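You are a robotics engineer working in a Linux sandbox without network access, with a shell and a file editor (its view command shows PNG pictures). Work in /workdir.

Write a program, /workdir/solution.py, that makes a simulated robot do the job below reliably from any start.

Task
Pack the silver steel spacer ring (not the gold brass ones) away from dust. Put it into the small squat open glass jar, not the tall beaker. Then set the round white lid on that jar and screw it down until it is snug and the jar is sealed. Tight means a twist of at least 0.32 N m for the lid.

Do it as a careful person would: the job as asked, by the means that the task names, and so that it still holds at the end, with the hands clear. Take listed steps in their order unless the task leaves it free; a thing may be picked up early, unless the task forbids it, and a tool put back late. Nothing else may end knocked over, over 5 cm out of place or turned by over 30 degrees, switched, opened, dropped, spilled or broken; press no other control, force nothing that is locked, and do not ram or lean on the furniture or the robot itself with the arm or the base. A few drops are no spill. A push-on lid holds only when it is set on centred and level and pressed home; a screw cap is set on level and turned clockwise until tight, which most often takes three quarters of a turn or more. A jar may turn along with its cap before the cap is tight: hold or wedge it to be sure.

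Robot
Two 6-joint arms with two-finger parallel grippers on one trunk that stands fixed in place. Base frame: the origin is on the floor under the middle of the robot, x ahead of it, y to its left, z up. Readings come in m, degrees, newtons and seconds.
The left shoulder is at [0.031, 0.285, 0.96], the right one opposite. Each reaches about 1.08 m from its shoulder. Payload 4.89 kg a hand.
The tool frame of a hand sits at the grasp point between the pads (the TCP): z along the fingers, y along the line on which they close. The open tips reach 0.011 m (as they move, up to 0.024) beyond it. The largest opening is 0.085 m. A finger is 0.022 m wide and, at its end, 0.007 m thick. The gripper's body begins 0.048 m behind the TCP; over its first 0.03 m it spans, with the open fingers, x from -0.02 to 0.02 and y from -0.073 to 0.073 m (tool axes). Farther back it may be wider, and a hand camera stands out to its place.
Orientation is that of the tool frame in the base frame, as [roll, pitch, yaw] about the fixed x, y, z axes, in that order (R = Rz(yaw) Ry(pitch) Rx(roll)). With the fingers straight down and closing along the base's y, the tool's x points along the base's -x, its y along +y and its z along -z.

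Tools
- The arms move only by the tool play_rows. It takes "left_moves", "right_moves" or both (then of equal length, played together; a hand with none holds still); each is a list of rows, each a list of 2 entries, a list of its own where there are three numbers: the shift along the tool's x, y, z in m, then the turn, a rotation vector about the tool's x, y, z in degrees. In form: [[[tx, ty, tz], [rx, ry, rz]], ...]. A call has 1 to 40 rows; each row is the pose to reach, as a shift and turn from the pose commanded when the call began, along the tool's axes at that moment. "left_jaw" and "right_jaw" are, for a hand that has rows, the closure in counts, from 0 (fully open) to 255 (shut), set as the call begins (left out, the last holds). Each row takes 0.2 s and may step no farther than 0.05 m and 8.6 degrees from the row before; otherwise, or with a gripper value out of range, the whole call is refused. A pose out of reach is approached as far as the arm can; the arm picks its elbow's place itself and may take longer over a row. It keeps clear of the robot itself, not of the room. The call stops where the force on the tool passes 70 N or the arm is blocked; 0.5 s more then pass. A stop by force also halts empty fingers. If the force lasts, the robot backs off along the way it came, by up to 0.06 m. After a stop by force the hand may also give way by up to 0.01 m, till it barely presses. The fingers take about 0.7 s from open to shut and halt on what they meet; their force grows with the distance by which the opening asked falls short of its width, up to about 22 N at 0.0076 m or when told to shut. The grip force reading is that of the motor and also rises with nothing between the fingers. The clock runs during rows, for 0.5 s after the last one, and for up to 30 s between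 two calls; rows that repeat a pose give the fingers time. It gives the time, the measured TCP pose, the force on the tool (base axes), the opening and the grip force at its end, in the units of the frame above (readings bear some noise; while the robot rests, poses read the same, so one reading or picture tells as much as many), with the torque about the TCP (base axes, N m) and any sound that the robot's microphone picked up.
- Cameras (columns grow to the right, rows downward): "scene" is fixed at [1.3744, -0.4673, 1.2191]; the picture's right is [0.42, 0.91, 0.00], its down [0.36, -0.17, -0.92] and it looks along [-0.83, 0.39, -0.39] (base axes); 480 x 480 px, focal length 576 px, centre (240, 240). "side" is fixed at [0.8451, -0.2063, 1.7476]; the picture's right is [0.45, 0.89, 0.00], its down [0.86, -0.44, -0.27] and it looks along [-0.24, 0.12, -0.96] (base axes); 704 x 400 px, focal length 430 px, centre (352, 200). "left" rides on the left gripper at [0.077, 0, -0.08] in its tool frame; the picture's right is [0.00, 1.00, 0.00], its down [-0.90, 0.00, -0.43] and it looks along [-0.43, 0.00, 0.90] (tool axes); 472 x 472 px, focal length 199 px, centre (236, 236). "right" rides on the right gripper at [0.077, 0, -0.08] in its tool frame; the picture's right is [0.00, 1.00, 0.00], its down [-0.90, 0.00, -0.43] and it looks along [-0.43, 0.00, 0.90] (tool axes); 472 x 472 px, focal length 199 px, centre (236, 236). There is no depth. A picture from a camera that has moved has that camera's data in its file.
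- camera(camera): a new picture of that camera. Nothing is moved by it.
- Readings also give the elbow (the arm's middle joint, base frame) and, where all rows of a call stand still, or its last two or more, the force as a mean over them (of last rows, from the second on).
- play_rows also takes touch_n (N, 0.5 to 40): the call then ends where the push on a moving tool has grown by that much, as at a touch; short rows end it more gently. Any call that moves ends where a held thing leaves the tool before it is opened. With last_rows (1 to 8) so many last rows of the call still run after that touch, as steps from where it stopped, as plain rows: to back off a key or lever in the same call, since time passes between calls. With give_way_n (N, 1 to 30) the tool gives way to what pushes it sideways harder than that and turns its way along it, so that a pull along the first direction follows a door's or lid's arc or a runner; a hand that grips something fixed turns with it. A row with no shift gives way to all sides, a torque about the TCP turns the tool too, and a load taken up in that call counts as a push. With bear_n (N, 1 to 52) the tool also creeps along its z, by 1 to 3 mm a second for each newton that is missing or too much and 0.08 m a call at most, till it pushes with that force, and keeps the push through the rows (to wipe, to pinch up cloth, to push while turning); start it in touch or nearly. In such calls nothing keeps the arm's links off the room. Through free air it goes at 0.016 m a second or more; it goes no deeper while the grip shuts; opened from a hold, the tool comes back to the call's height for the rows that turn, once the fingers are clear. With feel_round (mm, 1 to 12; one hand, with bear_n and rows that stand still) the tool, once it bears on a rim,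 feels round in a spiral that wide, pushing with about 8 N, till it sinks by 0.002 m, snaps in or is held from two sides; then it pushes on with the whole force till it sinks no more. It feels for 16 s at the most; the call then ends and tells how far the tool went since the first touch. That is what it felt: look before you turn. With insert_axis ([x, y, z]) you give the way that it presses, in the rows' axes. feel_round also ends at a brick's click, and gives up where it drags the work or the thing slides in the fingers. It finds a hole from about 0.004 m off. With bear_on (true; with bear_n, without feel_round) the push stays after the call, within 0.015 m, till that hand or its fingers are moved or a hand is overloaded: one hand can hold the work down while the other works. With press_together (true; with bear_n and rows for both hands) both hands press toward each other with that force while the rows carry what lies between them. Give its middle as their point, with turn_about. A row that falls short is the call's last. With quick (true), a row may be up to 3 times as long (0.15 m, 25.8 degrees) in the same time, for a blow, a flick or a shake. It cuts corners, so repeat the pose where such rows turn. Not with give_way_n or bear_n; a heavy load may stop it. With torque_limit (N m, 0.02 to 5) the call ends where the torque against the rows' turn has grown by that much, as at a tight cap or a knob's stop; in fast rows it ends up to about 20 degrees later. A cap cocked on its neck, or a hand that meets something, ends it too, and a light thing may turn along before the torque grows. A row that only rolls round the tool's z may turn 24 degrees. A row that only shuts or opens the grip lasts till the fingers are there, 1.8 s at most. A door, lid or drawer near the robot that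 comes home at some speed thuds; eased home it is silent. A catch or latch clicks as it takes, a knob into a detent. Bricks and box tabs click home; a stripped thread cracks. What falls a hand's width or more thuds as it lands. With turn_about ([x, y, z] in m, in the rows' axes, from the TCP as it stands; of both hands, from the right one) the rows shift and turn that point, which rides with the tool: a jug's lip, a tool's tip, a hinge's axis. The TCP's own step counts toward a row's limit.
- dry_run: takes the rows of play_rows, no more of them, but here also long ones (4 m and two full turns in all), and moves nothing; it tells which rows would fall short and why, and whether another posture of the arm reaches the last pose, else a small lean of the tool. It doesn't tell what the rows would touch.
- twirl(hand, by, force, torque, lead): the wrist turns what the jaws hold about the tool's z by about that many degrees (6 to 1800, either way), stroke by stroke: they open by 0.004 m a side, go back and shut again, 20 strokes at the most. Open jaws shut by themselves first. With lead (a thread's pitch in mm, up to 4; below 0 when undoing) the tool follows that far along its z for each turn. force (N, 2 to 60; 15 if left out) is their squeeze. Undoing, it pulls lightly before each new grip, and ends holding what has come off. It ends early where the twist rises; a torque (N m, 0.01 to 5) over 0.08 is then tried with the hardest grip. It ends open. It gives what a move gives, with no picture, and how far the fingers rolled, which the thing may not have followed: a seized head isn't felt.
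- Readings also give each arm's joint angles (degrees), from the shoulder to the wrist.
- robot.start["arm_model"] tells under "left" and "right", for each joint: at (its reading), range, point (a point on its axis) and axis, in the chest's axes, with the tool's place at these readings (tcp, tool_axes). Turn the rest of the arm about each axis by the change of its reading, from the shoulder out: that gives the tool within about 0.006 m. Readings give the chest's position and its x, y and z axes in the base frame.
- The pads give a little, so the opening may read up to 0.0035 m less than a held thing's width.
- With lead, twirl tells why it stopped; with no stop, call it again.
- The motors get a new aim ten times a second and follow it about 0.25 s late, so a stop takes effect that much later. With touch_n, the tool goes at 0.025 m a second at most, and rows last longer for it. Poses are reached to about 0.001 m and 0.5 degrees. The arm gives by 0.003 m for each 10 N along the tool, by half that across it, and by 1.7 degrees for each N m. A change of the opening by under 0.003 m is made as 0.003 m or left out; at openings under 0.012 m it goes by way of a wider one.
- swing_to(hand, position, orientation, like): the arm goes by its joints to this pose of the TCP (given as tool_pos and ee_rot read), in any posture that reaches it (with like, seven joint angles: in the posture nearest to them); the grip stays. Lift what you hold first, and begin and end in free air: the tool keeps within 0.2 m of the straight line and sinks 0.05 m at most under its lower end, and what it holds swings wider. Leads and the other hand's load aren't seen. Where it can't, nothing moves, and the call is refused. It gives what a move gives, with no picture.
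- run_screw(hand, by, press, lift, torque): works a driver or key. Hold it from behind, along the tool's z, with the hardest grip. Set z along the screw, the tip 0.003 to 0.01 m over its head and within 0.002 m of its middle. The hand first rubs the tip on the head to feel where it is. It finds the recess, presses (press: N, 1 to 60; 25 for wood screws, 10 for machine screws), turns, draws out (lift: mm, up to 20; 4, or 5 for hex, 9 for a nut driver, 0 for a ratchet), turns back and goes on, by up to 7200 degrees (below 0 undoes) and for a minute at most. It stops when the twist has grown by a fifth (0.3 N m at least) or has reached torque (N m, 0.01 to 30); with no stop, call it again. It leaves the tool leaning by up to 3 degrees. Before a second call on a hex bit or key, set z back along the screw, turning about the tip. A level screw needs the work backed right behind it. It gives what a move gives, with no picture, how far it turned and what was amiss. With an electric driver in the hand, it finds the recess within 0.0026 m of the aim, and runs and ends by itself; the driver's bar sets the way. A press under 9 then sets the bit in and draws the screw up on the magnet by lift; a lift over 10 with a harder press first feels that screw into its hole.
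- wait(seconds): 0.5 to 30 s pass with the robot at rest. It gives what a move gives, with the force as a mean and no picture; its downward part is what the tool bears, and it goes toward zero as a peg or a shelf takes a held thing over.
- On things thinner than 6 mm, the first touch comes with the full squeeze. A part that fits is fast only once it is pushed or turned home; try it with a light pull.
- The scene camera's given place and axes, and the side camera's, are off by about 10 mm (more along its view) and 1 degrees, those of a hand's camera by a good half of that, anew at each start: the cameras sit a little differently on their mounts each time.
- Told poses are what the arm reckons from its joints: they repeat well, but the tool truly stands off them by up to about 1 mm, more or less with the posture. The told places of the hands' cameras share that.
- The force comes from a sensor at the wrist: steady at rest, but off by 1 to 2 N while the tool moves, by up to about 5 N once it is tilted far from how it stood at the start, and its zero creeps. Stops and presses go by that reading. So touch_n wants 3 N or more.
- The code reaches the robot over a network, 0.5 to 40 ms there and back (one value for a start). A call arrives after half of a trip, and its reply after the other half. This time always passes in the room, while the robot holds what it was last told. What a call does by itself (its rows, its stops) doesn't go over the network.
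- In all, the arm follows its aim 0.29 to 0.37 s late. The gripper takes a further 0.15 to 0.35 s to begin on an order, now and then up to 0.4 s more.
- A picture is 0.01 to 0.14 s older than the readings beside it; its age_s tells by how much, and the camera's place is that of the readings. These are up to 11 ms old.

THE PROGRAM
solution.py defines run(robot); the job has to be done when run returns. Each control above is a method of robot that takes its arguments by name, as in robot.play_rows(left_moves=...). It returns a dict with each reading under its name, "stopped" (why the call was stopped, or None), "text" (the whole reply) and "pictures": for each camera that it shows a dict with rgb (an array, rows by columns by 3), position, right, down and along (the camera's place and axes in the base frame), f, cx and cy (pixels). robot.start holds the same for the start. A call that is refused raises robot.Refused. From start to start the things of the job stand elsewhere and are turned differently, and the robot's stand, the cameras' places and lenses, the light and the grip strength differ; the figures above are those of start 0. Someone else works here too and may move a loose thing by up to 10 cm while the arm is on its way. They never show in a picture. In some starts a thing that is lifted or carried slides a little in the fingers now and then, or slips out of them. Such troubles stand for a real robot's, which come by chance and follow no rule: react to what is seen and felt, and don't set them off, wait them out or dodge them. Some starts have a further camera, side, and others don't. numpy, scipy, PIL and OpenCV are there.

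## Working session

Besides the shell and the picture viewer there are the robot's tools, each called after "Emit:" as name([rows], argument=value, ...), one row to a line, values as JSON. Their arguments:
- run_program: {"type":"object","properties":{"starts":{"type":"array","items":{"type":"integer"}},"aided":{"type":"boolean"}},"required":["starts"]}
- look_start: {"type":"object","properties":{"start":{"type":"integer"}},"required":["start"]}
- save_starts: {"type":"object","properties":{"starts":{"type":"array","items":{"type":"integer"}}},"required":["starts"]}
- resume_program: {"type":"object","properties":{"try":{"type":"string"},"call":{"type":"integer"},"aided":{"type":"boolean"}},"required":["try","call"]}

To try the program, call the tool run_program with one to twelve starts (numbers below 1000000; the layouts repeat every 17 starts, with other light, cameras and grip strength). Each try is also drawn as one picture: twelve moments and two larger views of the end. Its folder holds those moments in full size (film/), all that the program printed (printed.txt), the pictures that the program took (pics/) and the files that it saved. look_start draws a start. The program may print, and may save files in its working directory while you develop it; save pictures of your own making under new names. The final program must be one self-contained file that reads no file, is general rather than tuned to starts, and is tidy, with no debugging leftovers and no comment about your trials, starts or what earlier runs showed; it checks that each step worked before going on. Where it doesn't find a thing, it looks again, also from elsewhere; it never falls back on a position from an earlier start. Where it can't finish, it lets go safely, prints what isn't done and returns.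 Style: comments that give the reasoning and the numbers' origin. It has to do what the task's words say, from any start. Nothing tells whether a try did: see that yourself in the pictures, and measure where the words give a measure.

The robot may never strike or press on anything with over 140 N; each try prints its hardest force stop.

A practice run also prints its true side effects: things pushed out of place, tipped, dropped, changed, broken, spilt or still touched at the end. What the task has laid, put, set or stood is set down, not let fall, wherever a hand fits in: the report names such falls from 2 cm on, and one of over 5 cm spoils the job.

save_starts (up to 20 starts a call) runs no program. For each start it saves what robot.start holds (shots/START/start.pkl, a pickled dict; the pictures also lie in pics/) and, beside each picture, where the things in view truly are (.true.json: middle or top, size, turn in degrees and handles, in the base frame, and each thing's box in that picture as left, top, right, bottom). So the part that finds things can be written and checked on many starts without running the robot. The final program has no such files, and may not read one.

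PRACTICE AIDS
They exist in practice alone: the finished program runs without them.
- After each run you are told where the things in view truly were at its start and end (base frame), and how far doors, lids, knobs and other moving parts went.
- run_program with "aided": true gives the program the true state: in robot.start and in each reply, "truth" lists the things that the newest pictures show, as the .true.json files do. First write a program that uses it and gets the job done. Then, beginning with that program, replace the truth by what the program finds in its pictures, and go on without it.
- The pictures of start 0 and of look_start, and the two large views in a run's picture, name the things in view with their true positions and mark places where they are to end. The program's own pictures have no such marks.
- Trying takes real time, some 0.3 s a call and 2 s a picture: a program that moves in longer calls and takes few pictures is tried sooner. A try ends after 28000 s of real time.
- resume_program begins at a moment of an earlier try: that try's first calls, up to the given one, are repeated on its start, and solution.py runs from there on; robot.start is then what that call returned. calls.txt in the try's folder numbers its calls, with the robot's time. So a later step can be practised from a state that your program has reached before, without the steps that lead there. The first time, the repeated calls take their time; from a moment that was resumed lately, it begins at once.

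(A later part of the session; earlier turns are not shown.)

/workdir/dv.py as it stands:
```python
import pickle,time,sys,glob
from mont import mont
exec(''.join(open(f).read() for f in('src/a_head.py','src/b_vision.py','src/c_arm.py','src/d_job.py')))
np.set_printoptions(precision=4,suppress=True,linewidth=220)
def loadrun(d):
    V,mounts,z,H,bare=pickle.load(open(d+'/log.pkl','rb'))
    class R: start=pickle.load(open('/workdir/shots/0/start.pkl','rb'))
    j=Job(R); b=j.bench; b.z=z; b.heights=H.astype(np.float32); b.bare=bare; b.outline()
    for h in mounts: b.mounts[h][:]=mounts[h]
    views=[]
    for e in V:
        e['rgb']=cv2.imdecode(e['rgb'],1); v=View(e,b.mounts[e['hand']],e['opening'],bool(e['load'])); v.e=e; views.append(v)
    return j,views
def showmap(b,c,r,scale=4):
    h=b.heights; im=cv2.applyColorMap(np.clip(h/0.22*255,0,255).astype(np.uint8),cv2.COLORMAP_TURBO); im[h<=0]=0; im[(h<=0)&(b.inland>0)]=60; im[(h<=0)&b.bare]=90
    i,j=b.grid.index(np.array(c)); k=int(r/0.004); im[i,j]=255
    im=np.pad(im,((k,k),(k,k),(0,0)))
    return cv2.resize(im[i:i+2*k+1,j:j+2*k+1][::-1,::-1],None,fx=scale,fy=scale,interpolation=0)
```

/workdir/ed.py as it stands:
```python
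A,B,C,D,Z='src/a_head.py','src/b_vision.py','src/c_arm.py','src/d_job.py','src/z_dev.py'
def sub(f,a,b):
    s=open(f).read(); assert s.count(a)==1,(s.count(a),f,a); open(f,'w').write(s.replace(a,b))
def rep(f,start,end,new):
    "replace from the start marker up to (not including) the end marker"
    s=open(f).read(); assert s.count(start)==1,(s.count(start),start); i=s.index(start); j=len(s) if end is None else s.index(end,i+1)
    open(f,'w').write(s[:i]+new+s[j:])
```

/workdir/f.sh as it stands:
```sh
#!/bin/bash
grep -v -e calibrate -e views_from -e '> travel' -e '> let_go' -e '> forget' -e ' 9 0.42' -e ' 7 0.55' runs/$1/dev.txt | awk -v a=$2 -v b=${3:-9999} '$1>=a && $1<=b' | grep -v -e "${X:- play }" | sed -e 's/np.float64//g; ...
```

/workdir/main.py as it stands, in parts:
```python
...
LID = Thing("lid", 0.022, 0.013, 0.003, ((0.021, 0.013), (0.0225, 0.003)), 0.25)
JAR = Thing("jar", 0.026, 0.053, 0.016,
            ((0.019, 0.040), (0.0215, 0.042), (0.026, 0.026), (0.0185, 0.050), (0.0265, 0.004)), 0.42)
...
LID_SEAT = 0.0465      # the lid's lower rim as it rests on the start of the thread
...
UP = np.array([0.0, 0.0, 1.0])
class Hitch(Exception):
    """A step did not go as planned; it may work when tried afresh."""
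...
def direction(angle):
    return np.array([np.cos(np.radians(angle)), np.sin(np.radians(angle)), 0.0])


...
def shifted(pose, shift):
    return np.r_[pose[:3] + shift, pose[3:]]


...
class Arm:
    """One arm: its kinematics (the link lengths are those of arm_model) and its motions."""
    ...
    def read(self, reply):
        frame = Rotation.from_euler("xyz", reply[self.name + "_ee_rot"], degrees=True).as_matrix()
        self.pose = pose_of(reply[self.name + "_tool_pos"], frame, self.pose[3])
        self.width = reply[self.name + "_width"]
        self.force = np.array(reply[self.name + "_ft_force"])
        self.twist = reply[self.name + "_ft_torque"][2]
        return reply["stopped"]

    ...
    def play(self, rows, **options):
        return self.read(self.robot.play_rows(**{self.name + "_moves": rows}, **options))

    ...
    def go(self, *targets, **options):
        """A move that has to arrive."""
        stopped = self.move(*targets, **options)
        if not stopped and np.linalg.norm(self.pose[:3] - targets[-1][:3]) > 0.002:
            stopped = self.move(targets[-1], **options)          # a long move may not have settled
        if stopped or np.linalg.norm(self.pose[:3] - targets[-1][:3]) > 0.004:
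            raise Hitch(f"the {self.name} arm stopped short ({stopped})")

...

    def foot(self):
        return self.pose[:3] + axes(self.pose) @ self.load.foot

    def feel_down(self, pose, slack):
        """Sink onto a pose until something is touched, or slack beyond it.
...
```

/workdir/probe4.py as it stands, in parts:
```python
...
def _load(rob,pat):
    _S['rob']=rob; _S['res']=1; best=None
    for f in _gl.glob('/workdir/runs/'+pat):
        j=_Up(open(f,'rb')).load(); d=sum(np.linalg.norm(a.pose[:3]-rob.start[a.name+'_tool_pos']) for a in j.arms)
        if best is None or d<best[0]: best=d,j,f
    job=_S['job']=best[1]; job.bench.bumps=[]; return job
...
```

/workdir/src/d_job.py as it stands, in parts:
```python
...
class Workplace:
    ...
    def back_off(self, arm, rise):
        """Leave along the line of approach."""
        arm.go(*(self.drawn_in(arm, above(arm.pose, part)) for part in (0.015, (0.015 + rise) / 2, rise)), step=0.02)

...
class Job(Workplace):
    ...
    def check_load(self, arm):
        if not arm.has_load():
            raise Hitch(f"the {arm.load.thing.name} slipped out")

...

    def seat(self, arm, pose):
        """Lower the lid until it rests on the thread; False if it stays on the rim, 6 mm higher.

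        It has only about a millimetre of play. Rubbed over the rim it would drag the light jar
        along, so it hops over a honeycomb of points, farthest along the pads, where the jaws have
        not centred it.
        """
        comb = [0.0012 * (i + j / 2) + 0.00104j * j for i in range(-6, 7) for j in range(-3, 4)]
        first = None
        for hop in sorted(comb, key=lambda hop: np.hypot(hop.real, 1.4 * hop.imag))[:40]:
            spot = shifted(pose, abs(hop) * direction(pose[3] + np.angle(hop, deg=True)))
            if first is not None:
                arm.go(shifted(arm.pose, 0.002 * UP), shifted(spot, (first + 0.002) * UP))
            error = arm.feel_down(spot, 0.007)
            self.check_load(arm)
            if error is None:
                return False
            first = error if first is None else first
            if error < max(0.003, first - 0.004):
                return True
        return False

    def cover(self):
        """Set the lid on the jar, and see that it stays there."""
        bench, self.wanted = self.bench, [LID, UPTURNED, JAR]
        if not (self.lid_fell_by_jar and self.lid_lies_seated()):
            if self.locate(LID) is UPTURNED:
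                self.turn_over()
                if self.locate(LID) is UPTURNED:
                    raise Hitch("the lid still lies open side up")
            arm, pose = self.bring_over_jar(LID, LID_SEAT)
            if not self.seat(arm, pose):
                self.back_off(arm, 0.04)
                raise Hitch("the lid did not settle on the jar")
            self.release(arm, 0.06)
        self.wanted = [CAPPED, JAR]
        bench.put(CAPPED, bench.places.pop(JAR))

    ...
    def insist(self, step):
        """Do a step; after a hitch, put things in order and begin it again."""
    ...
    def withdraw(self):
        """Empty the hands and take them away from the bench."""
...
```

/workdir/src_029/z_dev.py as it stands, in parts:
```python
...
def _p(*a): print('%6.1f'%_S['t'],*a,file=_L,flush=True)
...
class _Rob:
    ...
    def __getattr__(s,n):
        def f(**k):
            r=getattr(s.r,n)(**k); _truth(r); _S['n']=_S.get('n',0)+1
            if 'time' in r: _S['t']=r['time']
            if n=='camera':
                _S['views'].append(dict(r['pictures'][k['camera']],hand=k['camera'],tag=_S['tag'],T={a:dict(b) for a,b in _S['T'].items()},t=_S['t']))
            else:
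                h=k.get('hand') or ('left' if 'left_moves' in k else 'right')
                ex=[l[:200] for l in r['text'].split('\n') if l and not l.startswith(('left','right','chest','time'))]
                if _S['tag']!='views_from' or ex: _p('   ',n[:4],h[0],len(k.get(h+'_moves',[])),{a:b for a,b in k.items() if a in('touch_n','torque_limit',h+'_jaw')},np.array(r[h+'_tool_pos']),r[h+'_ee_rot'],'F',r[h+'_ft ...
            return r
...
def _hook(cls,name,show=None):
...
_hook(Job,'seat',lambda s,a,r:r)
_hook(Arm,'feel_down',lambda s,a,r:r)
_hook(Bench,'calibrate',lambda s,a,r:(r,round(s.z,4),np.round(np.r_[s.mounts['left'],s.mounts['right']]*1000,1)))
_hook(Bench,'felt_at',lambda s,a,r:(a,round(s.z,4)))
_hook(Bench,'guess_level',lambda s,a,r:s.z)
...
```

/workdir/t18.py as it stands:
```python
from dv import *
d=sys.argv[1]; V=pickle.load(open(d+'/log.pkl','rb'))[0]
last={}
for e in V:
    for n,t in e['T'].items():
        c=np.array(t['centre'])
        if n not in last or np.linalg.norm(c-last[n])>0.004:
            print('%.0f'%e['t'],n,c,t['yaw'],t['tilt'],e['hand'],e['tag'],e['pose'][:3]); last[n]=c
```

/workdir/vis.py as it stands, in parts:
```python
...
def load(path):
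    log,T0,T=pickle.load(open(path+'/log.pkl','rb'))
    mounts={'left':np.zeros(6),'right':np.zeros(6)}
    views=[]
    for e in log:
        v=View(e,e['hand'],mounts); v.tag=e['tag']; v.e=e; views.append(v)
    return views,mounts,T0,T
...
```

```bash
cd /workdir; X=zzz W=175 ./f.sh 030_start43 0 | awk '/> cover/{f++} f>=2' | sed 's/cer \[[^]]*\] y[-0-9]* t[0-9]*//' | grep -v -e '> scan' | awk '/= sight jar/{g=1} g' | head -42
```

```text
 406.6 = sight jar [ 0.7927 0.2227 0.8314 -51.0665 0.  0.2 ]  jar [0.791 0.223 0.786] y-9 t0 lid [0.793 0.223 0.842] y-180 t1
 407.8 play l 3 {touch_n: 5} [0.7929 0.2231 0.8465] [179.8 0.0 128.6] F [0.9 -0.3 0.4] Tz 0.02 w 0.0432 42.8 
 409.3 play l 4 {touch_n: 5} [0.7917 0.222 0.8403] [-179.7 -0.1 129.0] F [-1.1 -0.1 0.5] Tz 0.0 w 0.0432 43.2 
 414.1 play l 21 {touch_n: 4} [0.793 0.2228 0.8229] [179.9 -0.3 129.0] F [-0.9 -0.7 3.0] Tz 0.0 w 0.0432 42.5 
 414.1 = feel_down None
 414.1 = seat False
 415.7 play l 5 {} [0.7929 0.223 0.8616] [179.9 -0.4 129.0] F [0.0 0.0 -1.1] Tz -0.03 w 0.0432 43.6 
 415.7 ! cover Hitchthe lid did not settle on the jar
 415.7 > set_down left [0.82 0.14]
 417.8 play l 7 {} [0.8148 0.1562 0.865 ] [-179.9 0.2 129.0] F [-0.1 -0.3 -0.2] Tz -0.02 w 0.0432 43.2 
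 420.8 play l 16 {touch_n: 6} [0.8204 0.1398 0.823 ] [179.7 -0.1 128.6] F [0.1 -0.2 0.8] Tz 0.0 w 0.0432 43.0 ["row 13 left hand: TOUCH
 423.0 play l 8 {} [0.815 0.1569 0.8649] [-179.8 -0.7 128.9] F [-0.3 -0.1 -1.8] Tz -0.01 w 0.0432 42.4 
 423.0 ! travel Hitch"the left arm stopped short row 13 left hand: TOUCH
 423.0 ! set_down Hitch"the left arm stopped short row 13 left hand: TOUCH
 423.0 ! let_go Hitch"the left arm stopped short row 13 left hand: TOUCH
 423.0 > set_down left [0.88 0.2 ]
 425.4 play l 8 {} [0.8697 0.1926 0.8497] [-179.9 0.0 166.2] F [-0.3 0.2 -1.2] Tz -0.01 w 0.0432 43.0 
 427.6 play l 12 {touch_n: 6} [0.8797 0.1999 0.8228] [180.0 -0.3 174.2] F [-0.4 0.1 1.8] Tz 0.01 w 0.0432 42.9 ["row 9 left hand: TOUCH
 429.6 play l 7 {} [0.8591 0.1855 0.8496] [180.0 -0.6 159.1] F [0.0 -0.4 -1.0] Tz 0.0 w 0.0432 42.8 
 429.6 ! travel Hitch"the left arm stopped short row 9 left hand: TOUCH
 429.6 ! set_down Hitch"the left arm stopped short row 9 left hand: TOUCH
 429.6 ! let_go Hitch"the left arm stopped short row 9 left hand: TOUCH
 429.6 > set_down left [0.86 0.08]
 431.8 play l 7 {} [0.8597 0.1144 0.8499] [180.0 0.0 160.1] F [-0.1 -0.3 -0.7] Tz 0.0 w 0.0432 42.6 
 434.4 play l 14 {touch_n: 6} [0.8608 0.0909 0.8228] [-179.9 -0.5 161.1] F [-1.2 0.0 -0.5] Tz -0.01 w 0.0432 43.4 ["row 11 left hand: TOUCH
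 436.6 play l 8 {} [0.8595 0.133 0.8493] [180.0 -0.5 160.1] F [-0.9 -0.1 -0.6] Tz -0.02 w 0.0432 42.6 
 436.6 ! travel Hitch"the left arm stopped short row 11 left hand: TOUCH
 436.6 ! set_down Hitch"the left arm stopped short row 11 left hand: TOUCH
 436.6 ! let_go Hitch"the left arm stopped short row 11 left hand: TOUCH
 436.6 > set_down left [0.8 0.02]
 439.2 play l 9 {} [0.8083 0.0361 0.85 ] [179.9 0.0 160.6] F [0.1 0.7 -0.6] Tz 0.02 w 0.0432 43.7 
 441.7 play l 13 {touch_n: 6} [0.8009 0.0198 0.8227] [179.9 0.1 160.6] F [-0.5 -0.4 2.3] Tz 0.02 w 0.0432 43.1 ["row 10 left hand: TOUCH
 443.9 play l 8 {} [0.8169 0.0526 0.8493] [179.9 -0.4 160.6] F [-0.5 -0.1 -0.7] Tz -0.01 w 0.0432 43.1 
 443.9 ! travel Hitch"the left arm stopped short row 10 left hand: TOUCH
 443.9 ! set_down Hitch"the left arm stopped short row 10 left hand: TOUCH
 443.9 ! let_go Hitch"the left arm stopped short row 10 left hand: TOUCH
 443.9 > set_down left [0.86 0. ]
 445.9 play l 6 {} [0.8492 0.0129 0.8504] [-179.6 -0.4 157.1] F [-0.7 -0.1 -1.0] Tz 0.0 w 0.0432 43.5 
 448.4 play l 13 {touch_n: 6} [ 0.8606 -0.0004 0.8228] [179.9 -0.2 156.2] F [-0.2 0.4 0.8] Tz 0.0 w 0.0432 42.5 ["row 10 left hand: TOUCH
 450.6 play l 8 {} [0.8386 0.0264 0.8496] [180.0 -0.6 158.2] F [-0.1 -0.4 -0.9] Tz -0.01 w 0.0432 42.6 
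 450.6 ! travel Hitch"the left arm stopped short row 10 left hand: TOUCH
 450.6 ! set_down Hitch"the left arm stopped short row 10 left hand: TOUCH
```

```bash
cd /workdir; X=zzz W=175 ./f.sh 030_start43 300 407 | sed 's/cer \[[^]]*\] y[-0-9]* t[0-9]*//' | grep -v -e '> scan' -e ' 7 {}' | tail -32
```

```text
 306.5 play l 13 {} [0.8571 0.1413 0.8057] [179.9 20.6 136.0] F [0.0 0.2 -0.7] Tz 0.03 w 0.0 2.7 [row 9 left hand: the held thing left the tool
 306.5 ! travel Hitchthe left arm stopped short row 9 left hand: the held thing left the tool
 306.5 ! sight Hitchthe left arm stopped short row 9 left hand: the held thing left the tool
 306.5 ! cover Hitchthe left arm stopped short row 9 left hand: the held thing left the tool
 307.7 play l 1 {left_jaw: 162} [0.8572 0.1413 0.8059] [179.9 20.6 135.9] F [-0.1 0.4 0.0] Tz 0.01 w 0.0308 0.1 
 309.7 > cover
 311.3 play l 1 {left_jaw: 0} [0.8377 0.159 0.8895] [179.9 20.6 135.9] F [-0.4 -0.1 -1.2] Tz 0.03 w 0.0852 0.0 
 316.8 play l 24 {} [0.8598 0.1389 0.9904] [180.0 0.0 20.7] F [-0.3 0.3 0.4] Tz -0.01 w 0.0852 0.1 
 334.3 see lid 9 0.01 [0.72 ERR 0.7 -0.1]
 343.4 play l 1 {left_jaw: 0} [0.8597 0.1394 0.9898] [179.9 0.0 -59.6] F [-0.1 -0.6 0.2] Tz 0.01 w 0.0852 0.2 
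 346.1 play l 10 {} [0.7909 0.2222 0.9894] [-179.9 -0.4 -54.9] F [-0.4 -0.1 0.0] Tz 0.01 w 0.0852 0.0 
 363.6 see jar 9 0.01 [0.73 ERR 0.6 -0.0]
 363.6 = plan_carry left [ 0.8837 0.1029 0.7847 12.9513 0.  0. ] 0.0168
 363.6 > grasp left lid [ 0.8837 0.1029 0.7847 12.9513 0. 0. ]
 376.3 play l 1 {left_jaw: 90} [0.7914 0.2226 0.9898] [179.8 -0.1 24.9] F [-0.3 -0.8 -0.4] Tz 0.01 w 0.0552 0.2 
 383.0 play l 30 {} [0.9081 0.1083 0.8603] [180.0 -0.1 -167.2] F [0.1 0.0 0.4] Tz 0.01 w 0.0552 0.0 
 385.2 play l 8 {touch_n: 6} [0.9082 0.1085 0.8354] [180.0 -0.1 -167.2] F [-0.2 -0.3 0.0] Tz 0.01 w 0.0552 0.1 
 385.2 see lid 1 0.008 [0.41 ERR 1.1 -0.6]
 386.9 play l 5 {} [0.8839 0.1026 0.8341] [-179.8 0.4 -166.7] F [0.7 0.1 -0.3] Tz 0.01 w 0.0552 0.1 
 386.9 = sight lid [ 0.8839 0.1026 0.7847 12.9513 0.  0. ]  jar [0.791 0.223 0.786] y-9 t0 lid [0.883 0.103 0.766] y-114 t0
 389.4 play l 9 {touch_n: 5} [0.884 0.1026 0.7996] [179.9 -0.2 -167.2] F [0.2 -0.3 0.7] Tz 0.0 w 0.0552 0.1 
 391.2 play l 6 {touch_n: 5} [0.884 0.1026 0.7846] [179.9 -0.2 -167.2] F [-0.3 -0.5 0.2] Tz 0.01 w 0.0552 0.1 
 393.6 play l 13 {touch_n: 4} [0.8837 0.1027 0.7794] [-179.9 0.2 -166.7] F [0.1 -0.3 1.2] Tz -0.01 w 0.0552 0.3 ["row 9 left hand: TOUCH
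 393.6 = feel_down -0.00024554963268397234
 395.0 play l 4 {} [0.8843 0.1027 0.7846] [179.9 -0.2 -167.2] F [-0.2 -1.0 -0.3] Tz -0.01 w 0.0552 0.1 
 397.1 play l 1 {left_jaw: 255} [0.8843 0.1027 0.7847] [179.9 -0.2 -167.2] F [0.0 -0.5 -0.1] Tz -0.02 w 0.0436 44.3 
 398.7 play l 5 {} [0.8839 0.1026 0.8041] [179.9 -0.2 -167.2] F [-0.1 -0.8 -0.1] Tz -0.02 w 0.0436 44.5 
 401.8 play l 12 {} [0.8393 0.1641 0.8054] [179.7 0.0 129.1] F [-0.1 -0.5 -0.1] Tz -0.02 w 0.0436 43.5 
 401.8 INHAND lid [ 0.6 0.2 -5.2] tilt 1
 401.8 see jar 1 0.008 [0.72 ERR 2.3 0.0]
 406.6 play l 10 {touch_n: 6} [0.7937 0.2227 0.8513] [-180.0 -0.4 129.1] F [0.6 -0.4 -0.1] Tz 0.0 w 0.0432 43.4 
 406.6 = sight jar [ 0.7927 0.2227 0.8314 -51.0665 0.  0.2 ]  jar [0.791 0.223 0.786] y-9 t0 lid [0.793 0.223 0.842] y-180 t1
```

```bash
cd /workdir; cat > e3.py <<'E'
from ed import *
rep(D,"    def seat(self, arm, pose):","    def cover(self):",'''    def seat(self, arm, pose):
        """Lower the lid until it sinks past the jar's rim onto the thread; tells whether it did.

        It may have slid up or down in the fingers, so the rim is first felt with the lid 1 cm off
        centre. It has only about a millimetre of play. Rubbed over the rim it would drag the light
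        jar along, so it hops over a honeycomb of points, farthest along the pads, where the jaws
        have not centred it.
        """
        rim, aside = JAR.height - LID_SEAT, 0.01 * direction(pose[3])
        arm.go(shifted(arm.pose, aside))
        slide = arm.feel_down(shifted(pose, aside + rim * UP), 0.012)
        self.check_load(arm)
        comb = [0.0012 * (i + j / 2) + 0.00104j * j for i in range(-6, 7) for j in range(-3, 4)]
        for hop in sorted(comb, key=lambda hop: np.hypot(hop.real, 1.4 * hop.imag))[:0 if slide is None else 40]:
            spot = shifted(pose, abs(hop) * direction(pose[3] + np.angle(hop, deg=True)) + slide * UP)
            arm.go(shifted(arm.pose, 0.002 * UP), shifted(spot, (rim + 0.002) * UP))
            error = arm.feel_down(spot, rim)
            self.check_load(arm)
            if error is None or error < rim / 2:
                return error is not None
        return False

''')
sub(D,'''            if not self.seat(arm, pose):
                self.back_off(arm, 0.04)
                raise Hitch("the lid did not settle on the jar")
''','''            weight = arm.weigh()
            if not self.seat(arm, pose):
                pose = arm.pose
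                self.back_off(arm, 0.015)
                # If the thread has caught unnoticed, the jar's 0.9 N now hang from the lid.
                if arm.weigh() < weight + 0.45:
                    self.back_off(arm, 0.025)
                    raise Hitch("the lid did not settle on the jar")
                arm.feel_down(pose, 0.007)
''')
sub(C,'''    def foot(self):''','''    def weigh(self):
        """What the hand bears at rest; the sensor's zero creeps, so only changes mean anything."""
        self.read(self.robot.wait(seconds=1.5))
        return -self.force[2]

    def foot(self):''')
sub(Z,"_hook(Arm,'feel_down',lambda s,a,r:r)","_hook(Arm,'feel_down',lambda s,a,r:r)\n_hook(Arm,'weigh',lambda s,a,r:r)\n_hook(Bench,'note_touch',lambda s,a,r:[np.round(b[0],3) for b in s.bumps])")
sub(Z,"if _S['tag']!='views_from' or ex:","if n=='wait': _p('    wait',r['left_ft_force'],r['right_ft_force'])\n                elif _S['tag']!='views_from' or ex:")
E
python3 e3.py; grep -n "INHAND" runs/0[23]*/dev.txt | sed 's/.*runs\///' | awk '{s=$0; gsub(/.*\[/,"",s); gsub(/\].*/,"",s); split(s,a," "); if (a[1]*a[1]+a[2]*a[2]+a[3]*a[3]>9) print}' | grep -v '^02[0-5]' | cut -c1-100; for s in 39 56 42 36; do echo $s; grep -h -e '! pack' -e '! cover' -e '! seal' -e plan_carry runs/030_start$s/dev.txt | cut -c1-150; python3 t18.py runs/030_start$s | cut -c1-70| head -8; done
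```

```text
026_start10/dev.txt:240: 565.9   INHAND steel spacer [-0.1  0.6  3.6] tilt 0
026_start45/dev.txt:86: 257.5   INHAND steel spacer [ 3.6 -0.  -0.9] tilt 0
027_start15/dev.txt:40: 312.0   INHAND lid [ 6.8  0.6 49. ] tilt 0
027_start15/dev.txt:62: 344.0   INHAND lid [-1.6 -0.7 60.1] tilt 0
027_start15/dev.txt:84: 375.0   INHAND lid [-1.2  0.3 69.2] tilt 0
030_start43/dev.txt:181: 401.8   INHAND lid [ 0.6  0.2 -5.2] tilt 1
39
 193.9 = plan_carry ('left', array([ 0.588 , -0.0999,  0.7885, 74.4417,  0.    ,  0.    ]), np.float64(-0.0004)) cpu 1.0
 325.7 = plan_carry ('left', array([  0.3998,   0.1292,   0.7847, -31.5555,   0.    ,   0.    ]), np.float64(0.0562)) cpu 0.1
 376.5 = plan_carry ('left', array([  0.2463,   0.1492,   0.7964, -16.4652,   0.    ,   0.    ]), np.float64(0.0154)) cpu 0.0
 507.2 = plan_carry ('left', array([  0.2997,   0.1793,   0.7964, -36.1173,   0.    ,   0.    ]), np.float64(0.0239)) cpu 0.0
4 steel spacer [ 0.588 -0.1    0.765] -19.0 0 left views_from [0.5241 
4 crystal jar [0.246 0.15  0.786] 131.0 0 left views_from [0.5241 0.54
100 lid [0.4   0.13  0.766] -90.0 0 left views_from [0.503  0.0451 0.9
254 steel spacer [0.307 0.105 0.79 ] -136.0 0 left sight [0.307  0.104
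277 steel spacer [0.247 0.149 0.769] -145.0 0 left views_from [0.2465 
363 lid [0.32  0.141 0.786] -64.0 0 left sight [0.3208 0.1407 0.8044]
385 lid [0.246 0.149 0.813] -65.0 0 left sight [0.3186 0.1281 0.8314]
434 steel spacer [0.301 0.18  0.769] -145.0 0 right sight [0.2996 0.16
56
 189.3 = plan_carry ('left', array([ 0.5875, -0.0995,  0.7867, 74.43  ,  0.    ,  0.    ]), np.float64(0.0005)) cpu 1.0
 318.4 = plan_carry ('left', array([  0.4012,   0.1301,   0.7854, -31.3602,   0.    ,   0.    ]), np.float64(0.0548)) cpu 0.1
3 steel spacer [ 0.588 -0.1    0.765] -19.0 0 left views_from [0.6322 
3 crystal jar [0.246 0.15  0.786] 131.0 0 left views_from [0.6322 0.49
98 lid [0.4   0.13  0.766] -90.0 0 left views_from [0.5033 0.047  0.99
248 steel spacer [0.307 0.107 0.789] -139.0 0 left sight [0.3075 0.105
271 steel spacer [0.247 0.151 0.769] -151.0 0 left views_from [0.2473 
42
 145.7 = plan_carry ('left', array([  0.9591,   0.6254,   0.7913,  62.138 ,   0.    , -30.    ]), np.float64(0.0007)) cpu 0.4
 275.5 = plan_carry ('left', array([ 0.7227,  0.6926,  0.7861, 31.3606,  0.    ,  0.    ]), np.float64(0.0347)) cpu 0.1
 353.7 = plan_carry ('left', array([ 0.5964,  0.5899,  0.7994, 26.5577,  0.    , 10.    ]), np.float64(0.0153)) cpu 0.1
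 498.1 = plan_carry ('left', array([ 0.8015,  0.3624,  0.7994,  4.5454,  0.    , 10.    ]), np.float64(0.08)) cpu 0.1
3 steel spacer [0.961 0.631 0.765] -15.0 0 left views_from [0.391  0.5
3 crystal jar [0.594 0.59  0.786] 158.0 0 left views_from [0.391  0.52
91 lid [0.721 0.693 0.766] -45.0 0 left views_from [0.5958 0.5906 0.99
205 steel spacer [0.669 0.599 0.819] -71.0 0 left sight [0.6636 0.5985
226 steel spacer [0.594 0.59  0.769] -60.0 0 left views_from [0.595  0
314 lid [0.655 0.634 0.787] -40.0 0 left sight [0.6556 0.6338 0.8054]
337 lid [0.594 0.589 0.813] -40.0 0 left views_from [0.8123 0.3527 0.9
424 steel spacer [0.799 0.364 0.769] -62.0 0 right sight [0.7731 0.335
36
 157.5 = plan_carry ('left', array([  0.752 ,  -0.0908,   0.7866, -27.4327,   0.    ,   0.    ]), np.float64(0.0562)) cpu 0.1
 273.4 = plan_carry ('left', array([  0.8984,   0.0301,   0.7855, -15.9288,   0.    , -10.    ]), np.float64(0.0208)) cpu 0.1
3 steel spacer [ 0.752 -0.091  0.765] 114.0 0 left views_from [0.503  
3 crystal jar [0.801 0.032 0.786] 120.0 0 left views_from [0.503  0.31
96 lid [0.9   0.03  0.766] -90.0 0 left views_from [0.7973 0.0294 0.99
206 steel spacer [ 0.771 -0.037  0.788] 23.0 0 left sight [ 0.7703 -0.
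224 steel spacer [0.801 0.031 0.769] 18.0 0 left views_from [0.8007 0.
306 lid [0.873 0.033 0.847] -73.0 0 left sight [0.8717 0.0339 0.8647]
349 lid [0.8   0.032 0.813] -73.0 0 right sight [0.7881 0.0237 0.8642]
```

```bash
cd /workdir; cat build.sh probe4.py | head -50; ls runs/030_start36/*.pkl runs/030_start56/*.pkl; cat > probe5.py <<'E'

exec(open('/workdir/res.py').read())
def _run(rob):
    job=_load(rob,'030_start*/state2_*')
    old=Arm.take_up; n=[0]
    def take_up(s,thing,foot):
        old(s,thing,foot)
        if thing is LID:
            s.load=s.load._replace(foot=s.load.foot+(0.002,0,0.007))
    Arm.take_up=take_up
    fd=Arm.feel_down
    def feel(s,pose,slack):
        r=fd(s,pose,slack)
        if abs(slack-0.0065)<1e-6 and r is not None and r<0.003:
            n[0]+=1
            return 0.006 if n[0]<4 else None
        return r
    Arm.feel_down=feel
    for st in (job.cover,job.seal,job.put_back): job.insist(st)
    job.withdraw()
E
./build.sh probe5.py
```

```text
#!/bin/bash
cd /workdir
cat src/a_head.py src/b_vision.py src/c_arm.py src/d_job.py > main.py
if [ "$1" = clean ]; then cp main.py solution.py; else cat main.py src/z_dev.py $1 > solution.py; fi
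python3 -m py_compile solution.py && wc -l main.py

import glob as _gl
def _load(rob,pat):
    _S['rob']=rob; _S['res']=1; best=None
    for f in _gl.glob('/workdir/runs/'+pat):
        j=_Up(open(f,'rb')).load(); d=sum(np.linalg.norm(a.pose[:3]-rob.start[a.name+'_tool_pos']) for a in j.arms)
        if best is None or d<best[0]: best=d,j,f
    job=_S['job']=best[1]; job.bench.bumps=[]; return job
def _probe(rob):
    job=_load(rob,'026_start15/state2_*.pkl'); b=job.bench; real=job.seat
    drops=DROPS
    def fake(arm,pose):
        if not drops: return real(arm,pose)
        off,up=drops.pop(0)
        arm.go(shifted(pose,off*direction(70*len(drops))+up*UP)); arm.jaws(0.075); arm.go(shifted(arm.pose,0.03*UP)); arm.jaws(0)
        rob.camera(camera='scene'); _S['views'].pop(); print('drop',off,up,_ts()[34:]); _p('DROP',off,up,_ts())
        raise Hitch('dropped')
    job.seat=fake
    try: job.insist(job.cover)
    except Stuck as e: print('STUCK',e)
    rob.camera(camera='scene'); _S['views'].pop(); print('   after',_ts())
    job.withdraw()
_run=_probe
DROPS=[(0.005,0.02),(0.010,0.03),(0.016,0.035),(0.022,0.04),(0.007,0.05),(0.013,0.05)]
runs/030_start36/log.pkl
runs/030_start36/state2_call128.pkl
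runs/030_start36/state3_call170.pkl
runs/030_start36/state4_call204.pkl
runs/030_start56/log.pkl
runs/030_start56/state2_call152.pkl
runs/030_start56/state3_call189.pkl
runs/030_start56/state4_call222.pkl
1564 main.py
```

```bash
cd /workdir; sed -i '/^exec/d' probe5.py; ./build.sh "res.py probe5.py"
```

```text
1564 main.py
```

Emit:
resume_program(try="030_start36", call=128, aided=true)

```text
start 36: the program ran to its end; ended at 462 s after 100 calls; force stops 0; side effects: none; picture: runs/031_start36/film.png
truly, at the start (base frame, m): steel spacer middle [0.752, -0.091, 0.765], turned 114.0 degrees; crystal jar middle [0.801, 0.032, 0.786], turned 120.0 degrees
truly, at the end (base frame, m): steel spacer middle [0.802, 0.031, 0.769], turned 19.0 degrees; crystal jar middle [0.802, 0.032, 0.786], turned 121.0 degrees
truly, parts that move: upper mirror knob turns from 0 (shut) to 120 (open) degrees: 0 at the start, 0 to 0 on the way, 0 at the end; lower mirror knob turns from 0 (shut) to 120 (open) degrees: 0 at the start, 0 to 0 on the way, 0 at the end; waveplate lever turns from 0 (shut) to 46 (open) degrees: -0 at the start, -0 to -0 on the way, -0 at the end
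The spacer is in the jar; the lid was turned 263 degrees, to 0.49 N m.
```

```bash
cd /workdir; X=zzz W=165 ./f.sh 031_start36 0 | sed 's/cer \[[^]]*\] y[-0-9]* t[0-9]*//' | awk '/= sight jar \[/{g=1} /> seal/{g=0} g' | head -42
```

```text
 305.6 = sight jar [ 0.8  0.0314 0.8391 1.3438 0.  -9.8 ]  jar [0.801 0.032 0.786] y120 t0 lid [0.799 0.031 0.839] y-73 t0
 306.9 play l 3 {touch_n: 5} [0.8009 0.0311 0.8539] [179.9 10.0 -178.5] F [-0.4 -0.3 0.1] Tz 0.02 w 0.0437 37.2 
 308.9 wait [-0.7 -0.4 -0.2] [0.4 -0.2 -0.3]
 308.9 = weigh 0.2
 310.1 play l 3 {} [0.8104 0.0316 0.8541] [-179.8 9.6 -178.9] F [-1.3 0.1 0.3] Tz 0.01 w 0.0437 37.3 
 314.9 play l 26 {touch_n: 4} [0.8107 0.0314 0.8383] [-180.0 10.0 -178.5] F [-0.6 0.1 1.2] Tz 0.01 w 0.0437 37.3 ["row 21 left hand: TOUCH
 314.9 = feel_down -0.007302467457886985
 316.3 play l 4 {} [0.7998 0.0319 0.8407] [-179.7 9.8 -178.5] F [-0.7 0.3 0.3] Tz -0.01 w 0.0437 38.0 
 317.6 play l 3 {touch_n: 5} [0.8003 0.0309 0.8395] [179.5 9.9 -179.1] F [-0.3 0.5 0.1] Tz -0.01 w 0.0437 37.7 
 319.3 play l 20 {touch_n: 4} [0.8008 0.0313 0.8383] [180.0 9.8 -178.6] F [-1.0 -0.1 1.6] Tz 0.02 w 0.0437 37.6 ["row 6 left hand: TOUCH
 319.3 = feel_down 0.00649999999999995
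 320.7 play l 4 {} [0.7981 0.0309 0.8402] [180.0 9.8 -178.6] F [-0.4 0.1 0.0] Tz 0.0 w 0.0437 37.6 
 322.5 play l 20 {touch_n: 4} [0.7982 0.0309 0.8385] [180.0 9.8 -178.6] F [-1.3 0.2 1.0] Tz 0.01 w 0.0437 37.8 ["row 6 left hand: TOUCH
 322.5 = feel_down 0.006699999999999928
 323.9 play l 4 {} [0.8006 0.0313 0.8401] [180.0 9.8 -178.6] F [-1.0 -0.1 -0.5] Tz 0.01 w 0.0437 37.0 
 325.6 play l 20 {touch_n: 4} [0.8007 0.0314 0.8383] [180.0 9.8 -178.6] F [-1.0 0.1 0.7] Tz 0.01 w 0.0437 37.6 ["row 6 left hand: TOUCH
 325.6 = feel_down 0.00649999999999995
 327.1 play l 4 {} [0.7991 0.0331 0.8405] [180.0 9.8 -179.1] F [-0.6 -0.3 -0.1] Tz 0.0 w 0.0437 37.6 
 328.3 play l 3 {touch_n: 5} [0.7996 0.0325 0.8405] [-180.0 9.8 -178.6] F [-1.0 -0.3 0.0] Tz 0.02 w 0.0437 37.5 
 331.3 play l 21 {touch_n: 4} [0.7992 0.032 0.8319] [-179.9 9.8 -178.6] F [-0.4 -0.5 0.7] Tz 0.02 w 0.0437 37.7 ["row 12 left hand: TOUCH
 331.3 = feel_down 9.999999999987796e-05
 332.8 play l 4 {} [0.7994 0.0298 0.8397] [-180.0 9.8 -178.6] F [-1.0 0.2 -1.0] Tz -0.01 w 0.0437 37.8 
 335.8 play l 20 {touch_n: 4} [0.7995 0.0299 0.8319] [-179.9 9.8 -178.6] F [-1.3 0.3 1.6] Tz 0.01 w 0.0437 38.2 ["row 13 left hand: TOUCH
 335.8 = feel_down 9.999999999987796e-05
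 337.2 play l 4 {} [0.8001 0.0331 0.84 ] [-180.0 9.8 -178.6] F [-0.7 -0.2 -1.1] Tz 0.01 w 0.0437 37.5 
 340.2 play l 20 {touch_n: 4} [0.8007 0.0325 0.8318] [-179.9 9.8 -178.6] F [-1.0 -0.3 0.8] Tz 0.02 w 0.0437 37.7 ["row 12 left hand: TOUCH
 340.2 = feel_down -1.1102230246251565e-16
 341.6 play l 4 {} [0.8004 0.0304 0.8401] [179.6 9.5 -178.7] F [-0.1 0.0 -1.3] Tz 0.01 w 0.0437 37.3 
 344.6 play l 20 {touch_n: 4} [0.8009 0.0304 0.8318] [-179.9 9.8 -178.6] F [-1.2 -0.3 0.4] Tz 0.02 w 0.0437 37.8 ["row 12 left hand: TOUCH
 344.6 = feel_down -1.1102230246251565e-16
 344.6 = seat False
 346.2 play l 5 {} [0.8008 0.0303 0.8466] [-179.9 9.8 -178.6] F [-0.9 -0.2 -0.8] Tz 0.0 w 0.0437 37.6 
 348.3 wait [-0.8 -0.2 -1.2] [0.2 -0.1 -0.5]
 348.3 = weigh 1.2
 349.7 play l 4 {touch_n: 5} [0.8007 0.0304 0.8407] [-179.9 9.8 -178.6] F [-0.4 -0.3 -1.0] Tz 0.03 w 0.0437 37.8 
 352.8 play l 21 {touch_n: 4} [0.8006 0.0307 0.8317] [-179.9 9.8 -178.6] F [-1.0 -0.1 0.6] Tz 0.02 w 0.0437 37.9 ["row 13 left hand: TOUCH
 352.8 = feel_down -9.999999999998899e-05
 352.8 > release left 0.06
 354.0 play l 1 {left_jaw: 90} [0.8006 0.0307 0.8316] [-179.9 9.8 -178.6] F [-1.0 0.2 0.1] Tz 0.01 w 0.0552 0.1 
 356.1 play l 7 {} [0.7933 0.0299 0.8918] [-179.9 9.8 -178.6] F [-0.6 -0.5 -0.4] Tz 0.02 w 0.0552 0.0 
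```

```bash
cd /workdir; ./build.sh; rm -rf src_032; cp -r src src_032
```

```text
1564 main.py
```

Emit:
run_program(starts=[51,52,54,55,57,58,59,60,62,63,65,66], aided=true)

```text
start 51: the program ran to its end; ended at 627 s after 294 calls; force stops 0; side effects: none; picture: runs/032_start51/film.png
truly, at the start (base frame, m): steel spacer middle [0.814, -0.4, 0.765], turned 159.0 degrees; crystal jar middle [0.73, 0.132, 0.786], turned -114.0 degrees
truly, at the end (base frame, m): steel spacer middle [0.729, 0.123, 0.769], turned -76.0 degrees; crystal jar middle [0.731, 0.131, 0.786], turned -125.0 degrees
truly, parts that move: waveplate lever turns from 0 (shut) to 46 (open) degrees: -0 at the start, -0 to -0 on the way, -0 at the end; upper mirror knob turns from 0 (shut) to 120 (open) degrees: 0 at the start, 0 to 0 on the way, 0 at the end; lower mirror knob turns from 0 (shut) to 120 (open) degrees: 0 at the start, 0 to 0 on the way, 0 at the end; filter wheel turns from 0 (shut) to 270 (open) degrees: 0 at the start, 0 to 0 on the way, 0 at the end; beam shutter slides from 0 (shut) to 25 (open) mm: 0 at the start, 0 to 0 on the way, 0 at the end
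Once more: the jaws missed the steel spacer
The spacer is in the jar; the lid was turned 273 degrees, to 0.49 N m.

start 52: the program ran to its end; ended at 633 s after 301 calls; force stops 0; side effects: none; picture: runs/032_start52/film.png
truly, at the start (base frame, m): steel spacer middle [0.81, 0.083, 0.765], turned 175.0 degrees; crystal jar middle [0.895, 0.172, 0.786], turned -150.0 degrees; lid middle [0.95, -0.02, 0.766], turned -90.0 degrees
truly, at the end (base frame, m): steel spacer middle [0.903, 0.1, 0.769], turned 62.0 degrees; crystal jar middle [0.902, 0.101, 0.786], turned -155.0 degrees
truly, parts that move: upper mirror knob turns from 0 (shut) to 120 (open) degrees: 0 at the start, 0 to 0 on the way, 0 at the end; lower mirror knob turns from 0 (shut) to 120 (open) degrees: 0 at the start, 0 to 0 on the way, 0 at the end
Once more: out of the left arm's reach
Once more: out of the left arm's reach
Once more: out of the left arm's reach
Once more: out of the left arm's reach
Once more: out of the left arm's reach
Once more: out of the left arm's reach
Once more: out of the left arm's reach
Once more: out of the left arm's reach
Once more: out of the left arm's reach
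Once more: out of the left arm's reach
Once more: out of the left arm's reach
Once more: out of the left arm's reach
Stopped: twelve attempts failed. Not done: screwing the lid tight, putting the jar back.

start 54: the program ran to its end; ended at 616 s after 289 calls; force stops 0; side effects: none; picture: runs/032_start54/film.png
truly, at the start (base frame, m): steel spacer middle [0.802, -0.276, 0.765], turned 43.0 degrees; crystal jar middle [0.924, -0.121, 0.786], turned 81.0 degrees
truly, at the end (base frame, m): steel spacer middle [0.921, -0.123, 0.769], turned -7.0 degrees; crystal jar middle [0.923, -0.121, 0.786], turned 70.0 degrees
truly, parts that move: upper mirror knob turns from 0 (shut) to 120 (open) degrees: 0 at the start, 0 to 0 on the way, 0 at the end; lower mirror knob turns from 0 (shut) to 120 (open) degrees: 0 at the start, 0 to 0 on the way, 0 at the end; waveplate lever turns from 0 (shut) to 46 (open) degrees: -0 at the start, -0 to -0 on the way, -0 at the end
Once more: the jaws missed the steel spacer
The spacer is in the jar; the lid was turned 263 degrees, to 0.48 N m.

start 55: the program ran to its end; ended at 485 s after 223 calls; force stops 0; side effects: none; picture: runs/032_start55/film.png
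truly, at the start (base frame, m): steel spacer middle [0.78, -0.084, 0.765], turned -83.0 degrees; crystal jar middle [0.81, 0.025, 0.786], turned 100.0 degrees
truly, at the end (base frame, m): steel spacer middle [0.811, 0.025, 0.769], turned 145.0 degrees; crystal jar middle [0.81, 0.026, 0.786], turned 101.0 degrees
truly, parts that move: upper mirror knob turns from 0 (shut) to 120 (open) degrees: 0 at the start, 0 to 0 on the way, 0 at the end; lower mirror knob turns from 0 (shut) to 120 (open) degrees: 0 at the start, 0 to 0 on the way, 0 at the end
The spacer is in the jar; the lid was turned 263 degrees, to 0.50 N m.

start 57: the program ran to its end; ended at 486 s after 212 calls; force stops 0; side effects: none; picture: runs/032_start57/film.png
truly, at the start (base frame, m): steel spacer middle [0.969, -0.378, 0.765], turned 160.0 degrees; crystal jar middle [0.807, 0.077, 0.786], turned -142.0 degrees
truly, at the end (base frame, m): steel spacer middle [0.807, 0.078, 0.769], turned 114.0 degrees; crystal jar middle [0.809, 0.075, 0.786], turned -142.0 degrees
truly, parts that move: upper mirror knob turns from 0 (shut) to 120 (open) degrees: 0 at the start, 0 to 0 on the way, 0 at the end; waveplate lever turns from 0 (shut) to 46 (open) degrees: -0 at the start, -0 to -0 on the way, -0 at the end; lower mirror knob turns from 0 (shut) to 120 (open) degrees: 0 at the start, 0 to 0 on the way, 0 at the end; filter wheel turns from 0 (shut) to 270 (open) degrees: 0 at the start, 0 to 0 on the way, 0 at the end; beam shutter slides from 0 (shut) to 25 (open) mm: 0 at the start, 0 to 0 on the way, 0 at the end
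The spacer is in the jar; the lid was turned 262 degrees, to 0.50 N m.

start 58: the program ran to its end; ended at 707 s after 345 calls; force stops 0; side effects: none; picture: runs/032_start58/film.png
truly, at the start (base frame, m): steel spacer middle [0.795, -0.254, 0.765], turned -78.0 degrees; crystal jar middle [0.815, 0.098, 0.786], turned 19.0 degrees
truly, at the end (base frame, m): steel spacer middle [0.815, 0.098, 0.769], turned 159.0 degrees; crystal jar middle [0.814, 0.098, 0.786], turned 19.0 degrees
truly, parts that move: upper mirror knob turns from 0 (shut) to 120 (open) degrees: 0 at the start, 0 to 0 on the way, 0 at the end; lower mirror knob turns from 0 (shut) to 120 (open) degrees: 0 at the start, 0 to 0 on the way, 0 at the end; waveplate lever turns from 0 (shut) to 46 (open) degrees: -0 at the start, -0 to -0 on the way, -0 at the end
Once more: the right arm stopped short (stopped in row 16 (right hand): the held thing left the tool; the commanded pose is now the measured one)
Once more: the left arm stopped short (stopped in row 7 (left hand): the held thing left the tool; the commanded pose is now the measured one)
The spacer is in the jar; the lid was turned 262 degrees, to 0.51 N m.

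start 59: the program ran to its end; ended at 1157 s after 668 calls; force stops 0; side effects: none; picture: runs/032_start59/film.png
truly, at the start (base frame, m): steel spacer middle [0.961, 0.631, 0.765], turned -15.0 degrees; crystal jar middle [0.594, 0.59, 0.786], turned 158.0 degrees
truly, at the end (base frame, m): steel spacer middle [0.587, 0.587, 0.769], turned -24.0 degrees; crystal jar middle [0.594, 0.59, 0.786], turned 137.0 degrees; lid middle [0.594, 0.59, 0.81], turned 36.0 degrees
truly, parts that move: upper mirror knob turns from 0 (shut) to 120 (open) degrees: 0 at the start, 0 to 0 on the way, 0 at the end; lower mirror knob turns from 0 (shut) to 120 (open) degrees: 0 at the start, 0 to 0 on the way, 0 at the end; waveplate lever turns from 0 (shut) to 46 (open) degrees: -0 at the start, -0 to -0 on the way, -0 at the end; filter wheel turns from 0 (shut) to 270 (open) degrees: 0 at the start, 0 to 0 on the way, 0 at the end; beam shutter slides from 0 (shut) to 25 (open) mm: 0 at the start, 0 to 0 on the way, 0 at the end
Once more: the left arm stopped short (stopped in row 4 (left hand): the held thing left the tool; the commanded pose is now the measured one)
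Once more: the steel spacer has been moved
Once more: the upper hand missed the lid
Once more: the jar has been moved
Once more: the left arm stopped short (stopped in row 7 (left hand): the held thing left the tool; the commanded pose is now the measured one)
The spacer is in the jar; the lid was turned 114 degrees, to 0.55 N m.
Once more: the left arm stopped short (stopped in row 5 (left hand): the held thing left the tool; the commanded pose is now the measured one)

start 60: the program ran to its end; ended at 948 s after 457 calls; force stops 0; side effects: none; picture: runs/032_start60/film.png
truly, at the start (base frame, m): steel spacer middle [0.907, -0.165, 0.765], turned 14.0 degrees; crystal jar middle [0.791, 0.223, 0.786], turned -9.0 degrees
truly, at the end (base frame, m): steel spacer middle [0.789, 0.222, 0.769], turned -39.0 degrees; crystal jar middle [0.791, 0.223, 0.786], turned -8.0 degrees
truly, parts that move: upper mirror knob turns from 0 (shut) to 120 (open) degrees: 0 at the start, 0 to 0 on the way, 0 at the end; lower mirror knob turns from 0 (shut) to 120 (open) degrees: 0 at the start, 0 to 0 on the way, 0 at the end; waveplate lever turns from 0 (shut) to 46 (open) degrees: -0 at the start, -0 to -0 on the way, -0 at the end
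Once more: the jaws missed the steel spacer
Once more: the left arm stopped short (stopped in row 5 (left hand): the held thing left the tool; the commanded pose is now the measured one)
Once more: the left arm stopped short (stopped in row 5 (left hand): the held thing left the tool; the commanded pose is now the measured one)
Once more: the left arm stopped short (stopped in row 5 (left hand): the held thing left the tool; the commanded pose is now the measured one)
The spacer is in the jar; the lid was turned 265 degrees, to 0.55 N m.

start 62: the program ran to its end; ended at 816 s after 397 calls; force stops 0; side effects: none; picture: runs/032_start62/film.png
truly, at the start (base frame, m): steel spacer middle [0.908, -0.154, 0.765], turned 51.0 degrees; crystal jar middle [0.983, 0.333, 0.786], turned -131.0 degrees
truly, at the end (base frame, m): steel spacer middle [0.986, 0.333, 0.769], turned -8.0 degrees; crystal jar middle [0.982, 0.333, 0.786], turned -129.0 degrees
truly, parts that move: upper mirror knob turns from 0 (shut) to 120 (open) degrees: 0 at the start, 0 to 0 on the way, 0 at the end; lower mirror knob turns from 0 (shut) to 120 (open) degrees: 0 at the start, 0 to 0 on the way, 0 at the end; waveplate lever turns from 0 (shut) to 46 (open) degrees: -0 at the start, -0 to -0 on the way, -0 at the end; pump line valve knob turns from 0 (shut) to 90 (open) degrees: 0 at the start, 0 to 0 on the way, 0 at the end; pump button slides from 0 (shut) to 4 (open) mm: -0 at the start, -0 to -0 on the way, -0 at the end; vent valve knob turns from 0 (shut) to 90 (open) degrees: 0 at the start, 0 to 0 on the way, 0 at the end
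Once more: the lid did not settle on the jar
The spacer is in the jar; the lid was turned 263 degrees, to 0.54 N m.

start 63: the program ran to its end; ended at 512 s after 229 calls; force stops 0; side effects: none; picture: runs/032_start63/film.png
truly, at the start (base frame, m): steel spacer middle [0.892, -0.197, 0.765], turned -159.0 degrees; crystal jar middle [0.76, 0.183, 0.786], turned 0.0 degrees
truly, at the end (base frame, m): steel spacer middle [0.759, 0.184, 0.769], turned 176.0 degrees; crystal jar middle [0.761, 0.184, 0.786], turned -1.0 degrees
truly, parts that move: upper mirror knob turns from 0 (shut) to 120 (open) degrees: 0 at the start, 0 to 0 on the way, 0 at the end; lower mirror knob turns from 0 (shut) to 120 (open) degrees: 0 at the start, 0 to 0 on the way, 0 at the end; waveplate lever turns from 0 (shut) to 46 (open) degrees: -0 at the start, -0 to -0 on the way, -0 at the end; filter wheel turns from 0 (shut) to 270 (open) degrees: 0 at the start, 0 to 0 on the way, 0 at the end; beam shutter slides from 0 (shut) to 25 (open) mm: 0 at the start, 0 to 0 on the way, 0 at the end
The spacer is in the jar; the lid was turned 262 degrees, to 0.48 N m.

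start 65: the program ran to its end; ended at 707 s after 330 calls; force stops 0; side effects: none; picture: runs/032_start65/film.png
truly, at the start (base frame, m): steel spacer middle [0.771, -0.244, 0.765], turned 102.0 degrees; crystal jar middle [0.745, 0.009, 0.786], turned 131.0 degrees
truly, at the end (base frame, m): steel spacer middle [0.746, 0.009, 0.769], turned 18.0 degrees; crystal jar middle [0.745, 0.009, 0.786], turned 131.0 degrees
truly, parts that move: upper mirror knob turns from 0 (shut) to 120 (open) degrees: 0 at the start, 0 to 0 on the way, 0 at the end; lower mirror knob turns from 0 (shut) to 120 (open) degrees: 0 at the start, 0 to 0 on the way, 0 at the end; waveplate lever turns from 0 (shut) to 46 (open) degrees: -0 at the start, -0 to -0 on the way, -0 at the end
Once more: the steel spacer has been moved
Once more: the lid has been moved
The spacer is in the jar; the lid was turned 265 degrees, to 0.55 N m.

start 66: the program ran to its end; ended at 440 s after 209 calls; force stops 0; side effects: none; picture: runs/032_start66/film.png
truly, at the start (base frame, m): steel spacer middle [0.855, -0.22, 0.765], turned -133.0 degrees; crystal jar middle [0.762, -0.023, 0.786], turned -119.0 degrees
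truly, at the end (base frame, m): steel spacer middle [0.764, -0.022, 0.769], turned 172.0 degrees; crystal jar middle [0.763, -0.023, 0.786], turned -119.0 degrees
truly, parts that move: upper mirror knob turns from 0 (shut) to 120 (open) degrees: 0 at the start, 0 to 0 on the way, 0 at the end; lower mirror knob turns from 0 (shut) to 120 (open) degrees: 0 at the start, 0 to 0 on the way, 0 at the end; waveplate lever turns from 0 (shut) to 46 (open) degrees: -0 at the start, -0 to -0 on the way, -0 at the end; filter wheel turns from 0 (shut) to 270 (open) degrees: 0 at the start, 0 to 0 on the way, 0 at the end; beam shutter slides from 0 (shut) to 25 (open) mm: 0 at the start, 0 to 0 on the way, 0 at the end
The spacer is in the jar; the lid was turned 262 degrees, to 0.50 N m.
```

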